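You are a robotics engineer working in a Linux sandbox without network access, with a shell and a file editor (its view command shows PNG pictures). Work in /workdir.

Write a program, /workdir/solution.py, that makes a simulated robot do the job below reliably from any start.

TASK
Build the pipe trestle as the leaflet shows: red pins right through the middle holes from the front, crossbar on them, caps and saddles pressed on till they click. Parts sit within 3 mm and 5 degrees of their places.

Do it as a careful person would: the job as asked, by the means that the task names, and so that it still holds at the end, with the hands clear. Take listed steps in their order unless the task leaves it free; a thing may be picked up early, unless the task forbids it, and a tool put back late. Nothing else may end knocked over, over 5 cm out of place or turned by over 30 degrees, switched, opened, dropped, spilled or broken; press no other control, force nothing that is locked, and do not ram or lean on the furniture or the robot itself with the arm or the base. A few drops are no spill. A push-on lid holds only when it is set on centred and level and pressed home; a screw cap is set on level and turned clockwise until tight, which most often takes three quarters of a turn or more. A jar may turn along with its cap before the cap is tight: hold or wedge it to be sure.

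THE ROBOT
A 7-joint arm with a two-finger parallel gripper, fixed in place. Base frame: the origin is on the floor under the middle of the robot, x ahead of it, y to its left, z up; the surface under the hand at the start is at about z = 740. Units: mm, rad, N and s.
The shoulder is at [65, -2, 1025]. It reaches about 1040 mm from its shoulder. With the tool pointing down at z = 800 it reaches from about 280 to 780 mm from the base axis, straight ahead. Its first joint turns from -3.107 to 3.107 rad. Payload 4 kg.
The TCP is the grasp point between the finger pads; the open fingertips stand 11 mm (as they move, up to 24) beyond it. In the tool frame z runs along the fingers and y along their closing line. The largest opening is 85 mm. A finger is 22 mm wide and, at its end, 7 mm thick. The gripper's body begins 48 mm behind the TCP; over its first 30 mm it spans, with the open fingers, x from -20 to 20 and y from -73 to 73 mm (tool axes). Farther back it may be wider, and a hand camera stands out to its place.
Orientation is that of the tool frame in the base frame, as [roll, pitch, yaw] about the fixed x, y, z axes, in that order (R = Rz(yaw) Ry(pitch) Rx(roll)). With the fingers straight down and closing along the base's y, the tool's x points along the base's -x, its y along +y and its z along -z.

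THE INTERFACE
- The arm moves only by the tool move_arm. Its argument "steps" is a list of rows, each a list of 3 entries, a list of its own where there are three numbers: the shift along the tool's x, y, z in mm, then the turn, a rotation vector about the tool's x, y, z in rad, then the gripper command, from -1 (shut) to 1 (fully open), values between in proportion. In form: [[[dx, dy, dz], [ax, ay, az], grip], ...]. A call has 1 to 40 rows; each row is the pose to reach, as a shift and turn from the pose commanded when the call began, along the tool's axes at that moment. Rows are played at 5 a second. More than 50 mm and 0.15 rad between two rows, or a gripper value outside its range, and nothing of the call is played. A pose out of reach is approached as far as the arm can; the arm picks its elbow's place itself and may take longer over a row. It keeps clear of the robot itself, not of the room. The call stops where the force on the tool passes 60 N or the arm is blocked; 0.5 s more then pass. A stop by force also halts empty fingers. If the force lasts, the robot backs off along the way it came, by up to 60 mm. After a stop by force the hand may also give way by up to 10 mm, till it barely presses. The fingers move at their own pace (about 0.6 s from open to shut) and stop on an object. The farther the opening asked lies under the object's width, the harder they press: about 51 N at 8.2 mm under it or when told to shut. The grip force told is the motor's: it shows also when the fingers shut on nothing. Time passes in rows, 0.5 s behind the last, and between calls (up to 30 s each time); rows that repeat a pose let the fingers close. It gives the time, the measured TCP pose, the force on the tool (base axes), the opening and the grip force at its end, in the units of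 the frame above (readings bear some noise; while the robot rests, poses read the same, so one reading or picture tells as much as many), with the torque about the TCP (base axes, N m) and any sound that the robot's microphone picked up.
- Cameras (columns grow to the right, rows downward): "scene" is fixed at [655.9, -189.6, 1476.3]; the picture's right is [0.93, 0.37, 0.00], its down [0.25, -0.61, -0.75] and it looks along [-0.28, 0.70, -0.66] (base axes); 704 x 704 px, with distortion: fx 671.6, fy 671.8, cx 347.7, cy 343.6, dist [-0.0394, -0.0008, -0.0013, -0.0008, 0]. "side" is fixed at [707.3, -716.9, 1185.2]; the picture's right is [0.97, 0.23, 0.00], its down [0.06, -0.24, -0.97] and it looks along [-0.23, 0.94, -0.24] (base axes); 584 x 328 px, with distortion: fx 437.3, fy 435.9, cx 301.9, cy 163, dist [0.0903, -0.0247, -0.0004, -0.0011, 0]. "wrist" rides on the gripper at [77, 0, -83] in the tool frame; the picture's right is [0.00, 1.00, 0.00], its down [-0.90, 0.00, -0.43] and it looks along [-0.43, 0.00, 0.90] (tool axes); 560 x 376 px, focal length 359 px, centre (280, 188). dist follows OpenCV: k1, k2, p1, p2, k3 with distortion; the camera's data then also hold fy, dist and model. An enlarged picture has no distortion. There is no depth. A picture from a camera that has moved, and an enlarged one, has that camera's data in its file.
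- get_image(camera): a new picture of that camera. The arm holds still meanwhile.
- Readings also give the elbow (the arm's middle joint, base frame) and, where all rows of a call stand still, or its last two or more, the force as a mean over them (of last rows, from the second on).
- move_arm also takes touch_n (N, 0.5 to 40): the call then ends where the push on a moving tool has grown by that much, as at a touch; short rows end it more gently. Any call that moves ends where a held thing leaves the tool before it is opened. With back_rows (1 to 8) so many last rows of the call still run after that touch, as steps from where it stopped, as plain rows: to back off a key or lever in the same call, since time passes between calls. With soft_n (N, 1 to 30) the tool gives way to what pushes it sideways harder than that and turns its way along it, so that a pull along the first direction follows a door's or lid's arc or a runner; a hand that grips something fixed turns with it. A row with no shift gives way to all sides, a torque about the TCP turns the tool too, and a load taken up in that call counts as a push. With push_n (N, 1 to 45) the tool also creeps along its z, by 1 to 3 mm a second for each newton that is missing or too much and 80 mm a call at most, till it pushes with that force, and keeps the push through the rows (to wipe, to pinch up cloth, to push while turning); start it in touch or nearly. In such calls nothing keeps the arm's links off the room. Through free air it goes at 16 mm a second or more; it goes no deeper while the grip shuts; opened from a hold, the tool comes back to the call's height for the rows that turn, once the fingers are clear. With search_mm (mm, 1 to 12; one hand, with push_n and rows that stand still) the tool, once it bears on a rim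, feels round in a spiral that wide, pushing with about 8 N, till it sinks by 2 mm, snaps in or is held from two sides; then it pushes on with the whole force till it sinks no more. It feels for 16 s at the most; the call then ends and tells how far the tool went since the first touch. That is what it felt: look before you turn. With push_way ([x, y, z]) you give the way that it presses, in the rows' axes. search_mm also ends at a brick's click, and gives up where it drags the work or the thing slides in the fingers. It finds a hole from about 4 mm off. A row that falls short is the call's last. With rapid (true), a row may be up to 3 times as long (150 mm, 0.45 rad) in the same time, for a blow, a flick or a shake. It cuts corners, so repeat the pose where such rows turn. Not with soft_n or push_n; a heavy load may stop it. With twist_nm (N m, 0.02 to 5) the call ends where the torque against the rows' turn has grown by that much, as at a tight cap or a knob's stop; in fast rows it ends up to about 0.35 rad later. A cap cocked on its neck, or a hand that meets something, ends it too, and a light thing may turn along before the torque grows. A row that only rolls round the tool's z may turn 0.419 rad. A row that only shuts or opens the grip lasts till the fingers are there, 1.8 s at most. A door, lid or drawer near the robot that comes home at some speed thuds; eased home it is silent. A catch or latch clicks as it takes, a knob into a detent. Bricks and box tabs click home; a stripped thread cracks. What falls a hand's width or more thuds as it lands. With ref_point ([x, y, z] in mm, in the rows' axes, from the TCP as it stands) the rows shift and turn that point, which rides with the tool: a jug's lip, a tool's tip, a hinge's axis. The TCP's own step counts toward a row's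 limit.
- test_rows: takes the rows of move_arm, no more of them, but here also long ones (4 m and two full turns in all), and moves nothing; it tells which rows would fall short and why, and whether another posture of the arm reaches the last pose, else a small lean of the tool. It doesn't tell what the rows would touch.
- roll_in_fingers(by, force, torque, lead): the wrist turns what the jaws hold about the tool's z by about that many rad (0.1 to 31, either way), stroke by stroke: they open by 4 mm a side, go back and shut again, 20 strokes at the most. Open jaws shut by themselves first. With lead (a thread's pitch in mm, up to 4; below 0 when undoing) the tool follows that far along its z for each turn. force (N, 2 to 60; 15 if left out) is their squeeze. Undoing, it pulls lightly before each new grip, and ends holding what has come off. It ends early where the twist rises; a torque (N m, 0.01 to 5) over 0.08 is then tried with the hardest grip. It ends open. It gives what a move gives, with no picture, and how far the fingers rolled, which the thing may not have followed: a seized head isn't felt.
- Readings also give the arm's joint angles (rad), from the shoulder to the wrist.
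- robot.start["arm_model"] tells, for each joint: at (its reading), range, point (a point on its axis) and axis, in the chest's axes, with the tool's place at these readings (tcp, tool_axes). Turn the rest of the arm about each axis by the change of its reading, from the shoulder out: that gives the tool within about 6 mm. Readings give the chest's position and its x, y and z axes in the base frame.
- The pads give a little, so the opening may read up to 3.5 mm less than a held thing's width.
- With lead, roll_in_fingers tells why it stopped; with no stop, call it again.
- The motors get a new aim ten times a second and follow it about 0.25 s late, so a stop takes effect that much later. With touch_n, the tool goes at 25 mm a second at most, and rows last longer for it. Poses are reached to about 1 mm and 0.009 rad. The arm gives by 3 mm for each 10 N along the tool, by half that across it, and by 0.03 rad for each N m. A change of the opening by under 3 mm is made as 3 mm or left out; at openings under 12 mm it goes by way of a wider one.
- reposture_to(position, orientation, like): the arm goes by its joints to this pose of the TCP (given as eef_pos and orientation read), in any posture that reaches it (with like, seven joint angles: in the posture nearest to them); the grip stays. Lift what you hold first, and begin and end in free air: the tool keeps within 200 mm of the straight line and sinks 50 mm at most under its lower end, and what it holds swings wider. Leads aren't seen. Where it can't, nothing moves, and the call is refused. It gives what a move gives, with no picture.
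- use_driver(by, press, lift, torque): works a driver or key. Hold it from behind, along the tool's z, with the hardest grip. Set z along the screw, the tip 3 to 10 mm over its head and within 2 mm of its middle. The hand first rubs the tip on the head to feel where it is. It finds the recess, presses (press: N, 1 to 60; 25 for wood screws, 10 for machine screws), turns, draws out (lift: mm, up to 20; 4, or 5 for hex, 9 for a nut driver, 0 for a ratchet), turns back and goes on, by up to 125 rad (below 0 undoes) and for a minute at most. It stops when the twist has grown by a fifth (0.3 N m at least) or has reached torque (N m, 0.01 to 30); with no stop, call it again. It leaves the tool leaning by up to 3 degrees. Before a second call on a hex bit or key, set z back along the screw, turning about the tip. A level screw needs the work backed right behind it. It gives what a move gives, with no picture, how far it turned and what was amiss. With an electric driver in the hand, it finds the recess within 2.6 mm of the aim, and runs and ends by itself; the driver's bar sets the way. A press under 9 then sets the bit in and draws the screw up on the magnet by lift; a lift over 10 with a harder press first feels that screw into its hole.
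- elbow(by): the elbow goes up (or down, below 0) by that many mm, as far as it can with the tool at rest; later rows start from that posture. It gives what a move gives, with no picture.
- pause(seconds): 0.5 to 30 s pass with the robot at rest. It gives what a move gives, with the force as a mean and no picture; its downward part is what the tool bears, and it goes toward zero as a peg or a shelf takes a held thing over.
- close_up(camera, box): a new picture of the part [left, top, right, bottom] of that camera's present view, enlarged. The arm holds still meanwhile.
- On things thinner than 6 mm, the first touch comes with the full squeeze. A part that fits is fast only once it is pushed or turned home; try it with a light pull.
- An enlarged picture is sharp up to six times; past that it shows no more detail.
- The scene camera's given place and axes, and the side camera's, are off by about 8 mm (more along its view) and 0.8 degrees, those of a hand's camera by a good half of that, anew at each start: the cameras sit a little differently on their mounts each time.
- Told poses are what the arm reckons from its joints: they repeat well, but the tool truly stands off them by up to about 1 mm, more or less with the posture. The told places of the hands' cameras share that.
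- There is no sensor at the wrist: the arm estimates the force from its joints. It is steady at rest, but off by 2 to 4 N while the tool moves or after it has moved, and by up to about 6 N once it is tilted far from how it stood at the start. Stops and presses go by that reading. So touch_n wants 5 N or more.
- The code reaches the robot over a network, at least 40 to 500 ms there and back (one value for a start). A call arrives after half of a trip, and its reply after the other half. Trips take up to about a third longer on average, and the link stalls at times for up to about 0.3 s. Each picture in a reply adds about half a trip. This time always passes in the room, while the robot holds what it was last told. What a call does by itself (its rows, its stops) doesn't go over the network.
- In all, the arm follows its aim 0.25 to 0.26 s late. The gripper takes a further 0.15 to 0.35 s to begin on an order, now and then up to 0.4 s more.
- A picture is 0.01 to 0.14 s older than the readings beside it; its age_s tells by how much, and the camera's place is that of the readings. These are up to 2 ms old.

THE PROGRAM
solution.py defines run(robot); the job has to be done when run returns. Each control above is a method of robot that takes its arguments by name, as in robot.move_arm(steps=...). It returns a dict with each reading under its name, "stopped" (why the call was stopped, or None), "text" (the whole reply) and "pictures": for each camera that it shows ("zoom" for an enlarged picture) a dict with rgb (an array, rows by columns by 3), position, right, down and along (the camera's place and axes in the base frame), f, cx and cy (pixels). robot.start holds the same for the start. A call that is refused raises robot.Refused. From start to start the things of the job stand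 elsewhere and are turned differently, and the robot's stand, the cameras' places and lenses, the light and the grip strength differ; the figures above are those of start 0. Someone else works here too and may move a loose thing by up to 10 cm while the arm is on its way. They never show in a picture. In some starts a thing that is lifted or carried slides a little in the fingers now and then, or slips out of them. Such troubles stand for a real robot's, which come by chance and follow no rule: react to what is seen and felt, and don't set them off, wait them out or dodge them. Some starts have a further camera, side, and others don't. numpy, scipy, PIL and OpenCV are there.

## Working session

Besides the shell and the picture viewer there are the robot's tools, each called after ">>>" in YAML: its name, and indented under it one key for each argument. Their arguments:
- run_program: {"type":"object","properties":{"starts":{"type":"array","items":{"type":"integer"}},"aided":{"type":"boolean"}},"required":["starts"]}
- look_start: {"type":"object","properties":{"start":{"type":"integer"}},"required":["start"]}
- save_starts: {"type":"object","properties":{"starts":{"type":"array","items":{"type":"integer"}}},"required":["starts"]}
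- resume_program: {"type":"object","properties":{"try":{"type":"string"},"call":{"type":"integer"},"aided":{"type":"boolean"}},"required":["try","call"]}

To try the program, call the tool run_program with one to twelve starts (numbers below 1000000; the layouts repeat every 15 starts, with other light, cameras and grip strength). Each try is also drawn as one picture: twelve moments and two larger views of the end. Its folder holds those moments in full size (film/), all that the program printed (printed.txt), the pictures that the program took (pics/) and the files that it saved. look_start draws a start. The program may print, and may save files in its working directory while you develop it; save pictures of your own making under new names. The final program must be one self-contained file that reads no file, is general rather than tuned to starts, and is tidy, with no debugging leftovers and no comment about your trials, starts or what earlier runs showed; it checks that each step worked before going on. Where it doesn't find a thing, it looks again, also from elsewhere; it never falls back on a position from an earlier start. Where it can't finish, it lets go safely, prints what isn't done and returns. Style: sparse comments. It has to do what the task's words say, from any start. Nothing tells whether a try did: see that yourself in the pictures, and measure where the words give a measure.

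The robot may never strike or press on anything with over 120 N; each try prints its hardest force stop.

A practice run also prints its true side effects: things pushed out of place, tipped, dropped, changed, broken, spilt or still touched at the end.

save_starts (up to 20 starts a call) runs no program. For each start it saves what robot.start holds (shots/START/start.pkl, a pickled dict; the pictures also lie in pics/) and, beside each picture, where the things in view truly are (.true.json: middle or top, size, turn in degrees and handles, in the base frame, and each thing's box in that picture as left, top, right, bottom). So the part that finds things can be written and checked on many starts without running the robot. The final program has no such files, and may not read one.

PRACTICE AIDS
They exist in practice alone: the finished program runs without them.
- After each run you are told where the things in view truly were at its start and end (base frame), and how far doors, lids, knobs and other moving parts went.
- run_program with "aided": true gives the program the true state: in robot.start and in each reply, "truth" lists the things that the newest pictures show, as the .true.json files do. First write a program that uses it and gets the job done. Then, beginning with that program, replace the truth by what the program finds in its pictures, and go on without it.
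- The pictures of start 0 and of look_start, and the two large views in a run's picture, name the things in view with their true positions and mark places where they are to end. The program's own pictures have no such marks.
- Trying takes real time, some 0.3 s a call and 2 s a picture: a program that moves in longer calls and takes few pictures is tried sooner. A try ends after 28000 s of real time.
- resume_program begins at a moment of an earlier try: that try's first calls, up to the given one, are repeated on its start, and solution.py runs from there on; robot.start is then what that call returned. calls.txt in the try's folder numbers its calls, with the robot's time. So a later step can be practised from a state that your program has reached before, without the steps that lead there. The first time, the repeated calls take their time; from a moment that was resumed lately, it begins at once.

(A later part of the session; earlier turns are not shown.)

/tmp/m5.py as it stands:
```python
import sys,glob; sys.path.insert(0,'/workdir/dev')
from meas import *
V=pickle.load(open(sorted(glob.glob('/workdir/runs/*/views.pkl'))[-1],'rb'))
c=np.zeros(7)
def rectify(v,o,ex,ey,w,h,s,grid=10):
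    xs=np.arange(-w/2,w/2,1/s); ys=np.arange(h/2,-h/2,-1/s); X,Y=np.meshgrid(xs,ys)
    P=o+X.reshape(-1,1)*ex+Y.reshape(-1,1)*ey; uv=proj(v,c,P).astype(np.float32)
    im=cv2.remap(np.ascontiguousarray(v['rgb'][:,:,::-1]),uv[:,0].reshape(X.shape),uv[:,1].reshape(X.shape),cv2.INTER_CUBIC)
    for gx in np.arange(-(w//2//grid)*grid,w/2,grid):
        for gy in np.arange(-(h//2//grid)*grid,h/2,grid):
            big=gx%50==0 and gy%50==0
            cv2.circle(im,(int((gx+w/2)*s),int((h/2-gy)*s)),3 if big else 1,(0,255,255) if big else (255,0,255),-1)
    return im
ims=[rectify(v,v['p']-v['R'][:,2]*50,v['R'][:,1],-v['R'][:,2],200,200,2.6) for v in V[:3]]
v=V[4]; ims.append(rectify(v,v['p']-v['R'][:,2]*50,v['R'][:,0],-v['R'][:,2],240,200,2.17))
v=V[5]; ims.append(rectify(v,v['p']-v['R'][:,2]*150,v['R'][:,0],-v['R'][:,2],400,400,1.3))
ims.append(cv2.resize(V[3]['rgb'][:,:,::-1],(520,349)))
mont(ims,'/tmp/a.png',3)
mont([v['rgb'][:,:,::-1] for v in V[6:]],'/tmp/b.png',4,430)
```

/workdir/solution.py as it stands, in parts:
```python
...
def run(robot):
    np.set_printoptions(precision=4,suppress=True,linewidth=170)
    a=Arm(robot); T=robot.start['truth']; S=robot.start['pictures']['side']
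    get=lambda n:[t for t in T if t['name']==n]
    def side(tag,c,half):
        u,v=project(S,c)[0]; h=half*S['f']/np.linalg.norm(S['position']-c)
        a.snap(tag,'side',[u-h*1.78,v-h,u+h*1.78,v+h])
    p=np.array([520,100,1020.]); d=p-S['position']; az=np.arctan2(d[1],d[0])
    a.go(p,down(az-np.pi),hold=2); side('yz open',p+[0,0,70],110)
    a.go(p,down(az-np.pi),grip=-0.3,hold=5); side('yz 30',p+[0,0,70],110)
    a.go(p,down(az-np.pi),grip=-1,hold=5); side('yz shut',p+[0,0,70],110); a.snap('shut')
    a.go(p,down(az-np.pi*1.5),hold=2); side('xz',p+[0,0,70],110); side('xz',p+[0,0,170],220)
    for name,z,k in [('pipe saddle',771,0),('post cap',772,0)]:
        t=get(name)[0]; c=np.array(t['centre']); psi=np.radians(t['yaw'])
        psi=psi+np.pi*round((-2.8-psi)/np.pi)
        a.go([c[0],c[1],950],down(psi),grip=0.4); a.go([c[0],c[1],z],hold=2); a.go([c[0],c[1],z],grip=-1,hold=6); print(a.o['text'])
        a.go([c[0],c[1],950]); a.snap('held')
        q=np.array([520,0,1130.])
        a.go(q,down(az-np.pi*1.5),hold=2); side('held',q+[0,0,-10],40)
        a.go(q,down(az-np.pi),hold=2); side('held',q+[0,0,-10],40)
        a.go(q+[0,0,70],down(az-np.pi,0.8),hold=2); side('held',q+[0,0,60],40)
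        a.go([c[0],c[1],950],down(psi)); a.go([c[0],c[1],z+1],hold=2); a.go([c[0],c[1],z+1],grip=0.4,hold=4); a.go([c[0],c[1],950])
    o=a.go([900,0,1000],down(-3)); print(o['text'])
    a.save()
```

View /tmp/a.png

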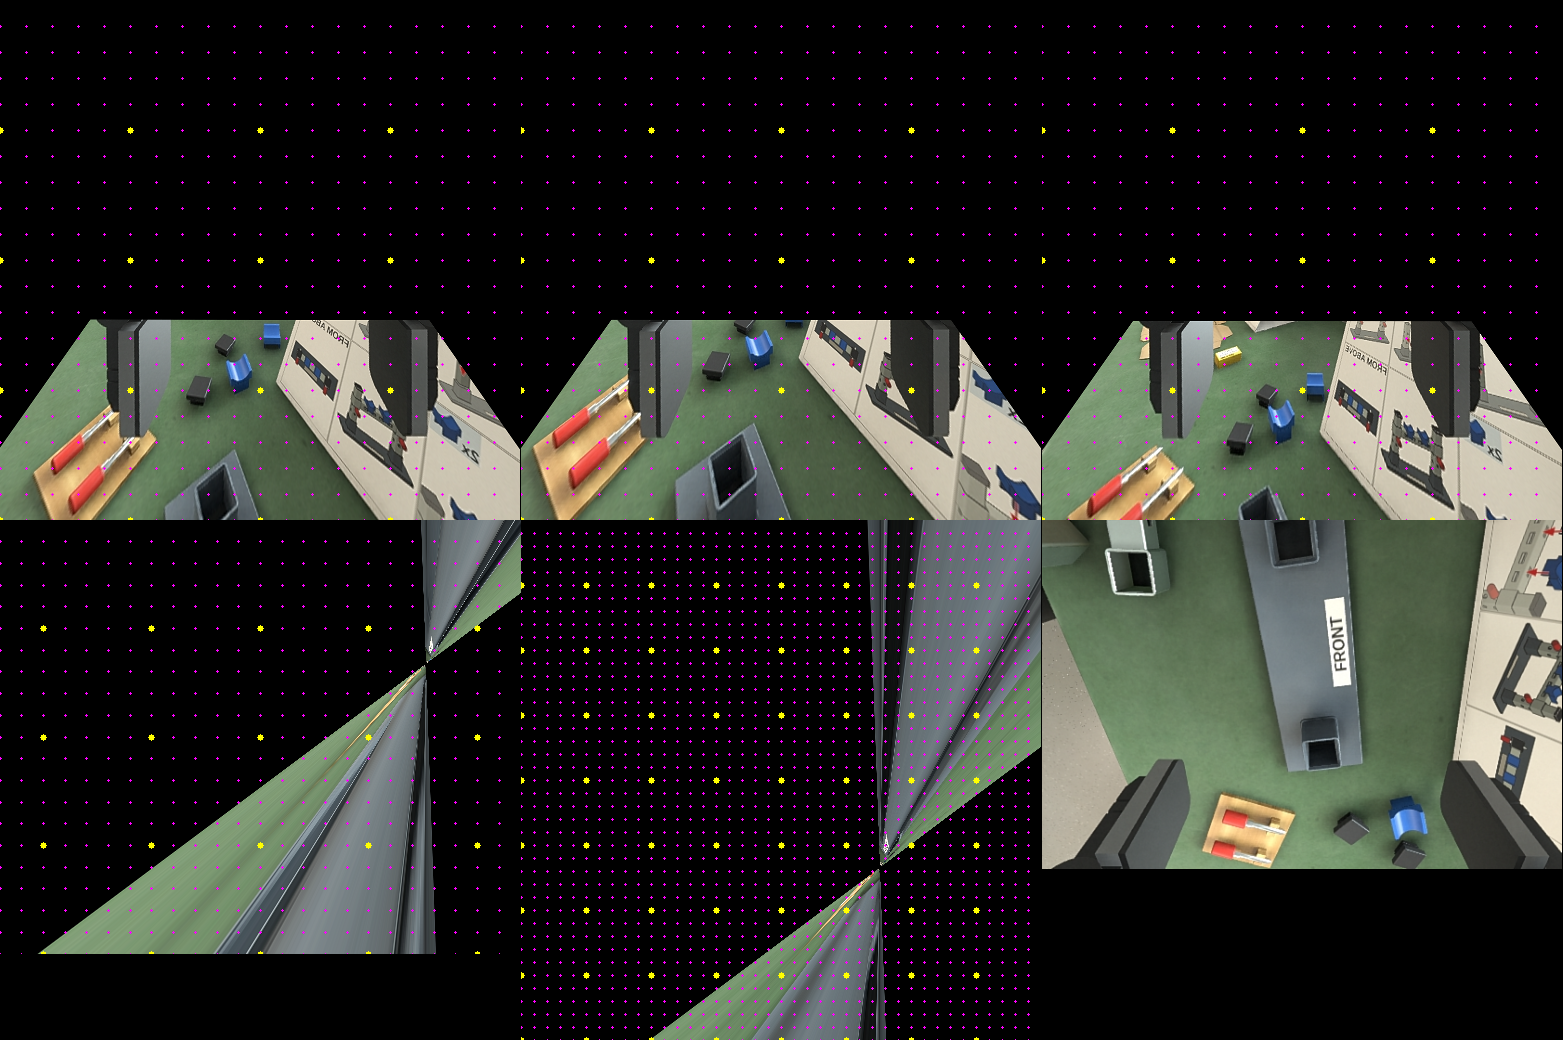

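View /tmp/b.png

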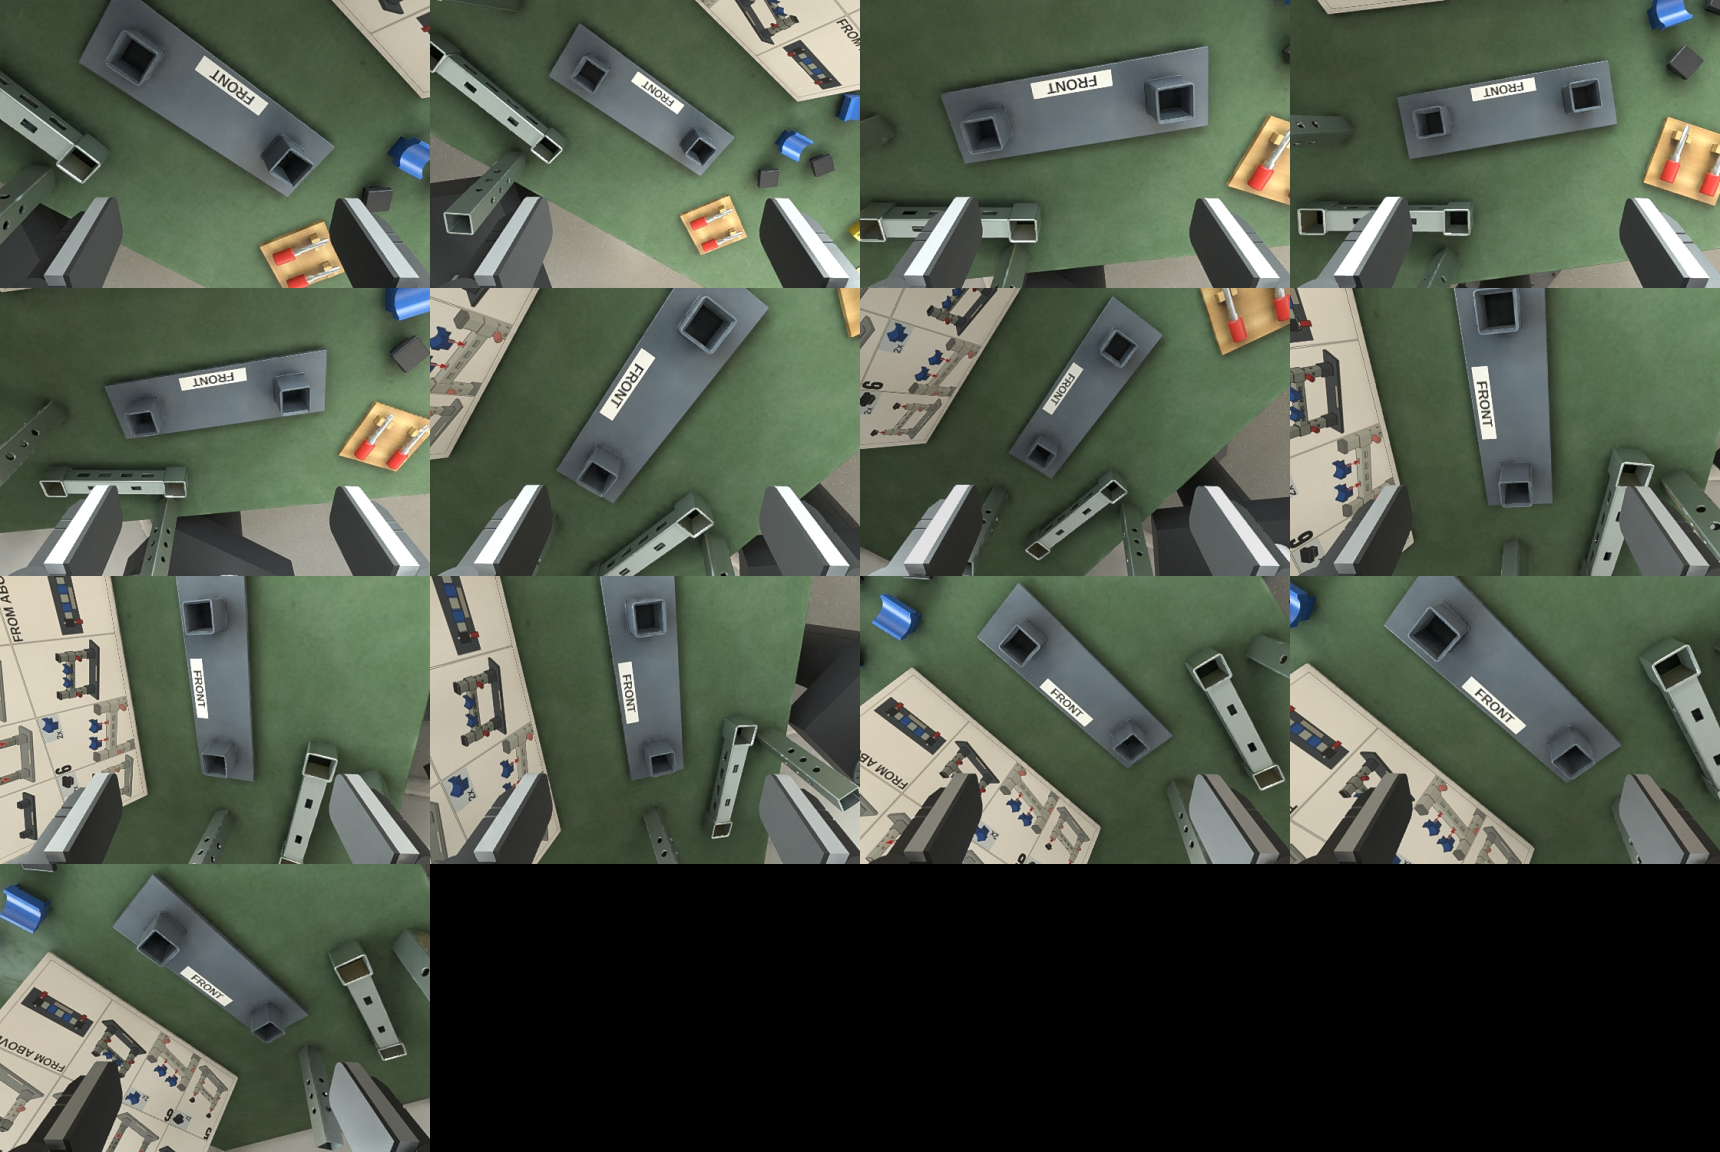

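```bash
cd /workdir; sed -i "s/a.snap(tag,'side',\[u-h\*1.78,v-h,u+h\*1.78,v+h\])/a.snap(tag,'side',[max(0,u-h*1.78),max(0,v-h),min(584,u+h*1.78),min(328,v+h)])/; s/p=np.array(\[520,100,1020.\])/p=np.array([500,130,920.])/; s/q=np.array(\[520,0,1130.\])/q=np.array([520,0,1080.])/" solution.py
```

```text
(no output)
```

>>> run_program:
  starts: [4]
  aided: true

```text
start 4: the program ran to its end; ended at 70 s after 41 calls; force stops 0; side effects: none; picture: runs/007_start4/film.png
truly, at the start (base frame, mm): trestle foot middle [451.0, 326.0, 767.0], turned 136.0 degrees; sleeved crossbar middle [227.0, 370.0, 758.0], turned 127.0 degrees; trestle post middle [217.0, 266.0, 825.0], turned -104.0 degrees; locking pin middle [545.0, 99.0, 755.0], turned -72.0 degrees; trestle post middle [283.0, 506.0, 825.0], turned 162.0 degrees; locking pin middle [564.0, 42.0, 755.0], turned -72.0 degrees; post cap middle [648.0, 170.0, 750.0], turned 177.0 degrees; pipe saddle middle [687.0, 231.0, 755.0], turned 55.0 degrees; post cap middle [743.0, 181.0, 750.0], turned -73.0 degrees; pipe saddle middle [782.0, 281.0, 755.0], turned -10.0 degrees
truly, at the end (base frame, mm): trestle foot middle [451.0, 326.0, 767.0], turned 136.0 degrees; sleeved crossbar middle [227.0, 370.0, 758.0], turned 127.0 degrees; trestle post middle [217.0, 266.0, 825.0], turned -104.0 degrees; locking pin middle [545.0, 99.0, 755.0], turned -72.0 degrees; trestle post middle [283.0, 506.0, 825.0], turned 162.0 degrees; locking pin middle [564.0, 42.0, 755.0], turned -72.0 degrees; post cap middle [648.0, 170.0, 750.0], turned 177.0 degrees; pipe saddle middle [687.0, 230.0, 755.0], turned 55.0 degrees; post cap middle [743.0, 181.0, 750.0], turned -73.0 degrees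; pipe saddle middle [782.0, 281.0, 755.0], turned -10.0 degrees; washer carton middle [859.0, 18.0, 749.0], turned 42.0 degrees; nut carton middle [781.0, -60.0, 749.0], turned 42.0 degrees; pin rest middle [551.0, 69.0, 748.0], turned -72.0 degrees; brown sample box lid flap middle [876.0, -113.0, 741.0], turned to 0.0 degrees (shut 90.0, open 0.0); brown sample box lid middle [941.0, -177.0, 741.0], turned to 0.0 degrees (shut 90.0, open 0.0)
truly, parts that move: brown sample box lid flap turns from 90 (shut) to 0 (open) degrees: 0 at the start, 0 to 0 on the way, 0 at the end; brown sample box lid turns from 90 (shut) to 0 (open) degrees: 0 at the start, 0 to 0 on the way, 0 at the end
11] w 60.0
go [648. 170. 772.] err [ 0.2 -0.1 -0.1] [ 0.0016 -0.     -0.0034] None F [1.0, -0.7, -0.2] q [ 0.61  1.08  0.75  1.19 -0.73  1.13  0.11] w 33.9
time_s: 48.1
eef_pos: [648.2, 169.9, 771.9]
orientation: [-3.14, 0.0, -0.049]
contact_force: [1.0, -0.7, -0.2]
mean force: [0.88, -0.82, -0.29]
moment: [0.25, 0.3, -0.15]
gripper_width: 33.9
finger_force: 45.5
joint angles: [0.614, 1.079, 0.747, 1.194, -0.726, 1.129, 0.112]
elbow: [369.1, 209.0, 1220.0]
joints allow a turn about the tool's z of: [3.316, -3.84]
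chest position: [-0.2, 0.2, 1024.8]
chest axes: [[1.0, 0.0, 0.0], [0.0, 1.0, 0.0], [0.0, 0.0, 1.0]]
go [648. 170. 950.] err [-0.3  0.1 -0.2] [ 0.0016 -0.002  -0.0034] None F [1.7, 0.6, -1.4] q [ 0.6   0.88  0.82  0.97 -0.6   1.49 -0.  ] w 33.9
go [ 520.    0. 1080.] err [ 0.3  0.  -0.5] [ 0.0036 -0.004   0.0011] None F [1.9, 0.6, -0.7] q [ 0.56  0.44  0.92  1.33 -0.35  1.54  0.45] w 33.9
go [ 520.    0. 1080.] err [ 0.9 -0.6 -0.6] [ 0.0006  0.002  -0.0001] None F [1.8, 1.7, -1.1] q [ 0.36  0.38  0.57  1.32 -0.21  1.49  1.89] w 33.9
go [ 520.    0. 1150.] err [ 0.5 -0.8 -0.3] [0.0002 0.003  0.0013] None F [-0.6, 2.1, -1.1] q [-0.24  0.56  0.36  1.08 -0.85  2.01  2.12] w 33.9
go [648. 170. 950.] err [ 1.   0.3 -0.4] [ 0.0016  0.003  -0.0004] None F [0.5, -0.5, -1.1] q [ 0.59  0.88  0.78  0.97 -0.58  1.48 -0.02] w 33.9
go [648. 170. 773.] err [-0.1 -0.3 -0.7] [-0.0006 -0.002  -0.0004] None F [-0.6, 1.3, -0.7] q [ 0.61  1.07  0.72  1.19 -0.7   1.12  0.09] w 33.9
go [648. 170. 773.] err [ 0.  -0.3 -0.4] [-0.0006 -0.002  -0.0004] None F [-0.6, 1.2, -0.7] q [ 0.6   1.07  0.72  1.19 -0.7   1.12  0.09] w 59.7
go [648. 170. 950.] err [-0.2 -0.3  0.5] [-0.0006  0.     -0.0004] None F [0.9, 1.2, -0.9] q [ 0.59  0.88  0.8   0.97 -0.59  1.49 -0.01] w 59.7
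go [ 900    0 1000] err [-156.   104.3  -32.1] [-0.0019  0.0059  0.1186] None F [1.0, 1.1, -0.7] q [ 0.17  1.2   0.71  0.04 -0.7   1.91 -0.12] w 59.7
time_s: 70.4
eef_pos: [744.0, 104.3, 967.9]
orientation: [3.14, -0.006, 0.023]
contact_force: [1.0, 1.1, -0.7]
moment: [-0.04, 0.28, -0.06]
gripper_width: 59.7
finger_force: 0.0
joint angles: [0.166, 1.196, 0.714, 0.038, -0.702, 1.911, -0.117]
elbow: [448.9, 58.0, 1175.1]
out of reach, approached as far as the arm can: row 3 (row 3: joint 4 at its end (1 is at the shoulder); short by 15.0 mm and 0.017 rad)
joints allow a turn about the tool's z of: [2.967, -3.142]
chest position: [-0.2, 0.2, 1024.8]
chest axes: [[1.0, 0.0, 0.0], [0.0, 1.0, 0.0], [0.0, 0.0, 1.0]]
```

```bash
cd /workdir; python3 /tmp/m5.py; grep -A9 "time_s" $(ls -d runs/* | tail -1)/printed.txt | cut -c1-200 | head -12
```

```text
time_s: 20.7
eef_pos: [686.9, 231.4, 771.1]
orientation: [-3.141, -0.002, 0.958]
contact_force: [-0.2, 0.8, -1.5]
mean force: [-0.13, 0.79, -1.4]
moment: [-0.03, -0.04, -0.07]
gripper_width: 36.8
finger_force: 45.7
joint angles: [0.538, 1.155, 0.531, 0.873, -0.517, 1.218, 0.846]
elbow: [395.0, 191.9, 1191.8]
--
time_s: 48.1
```

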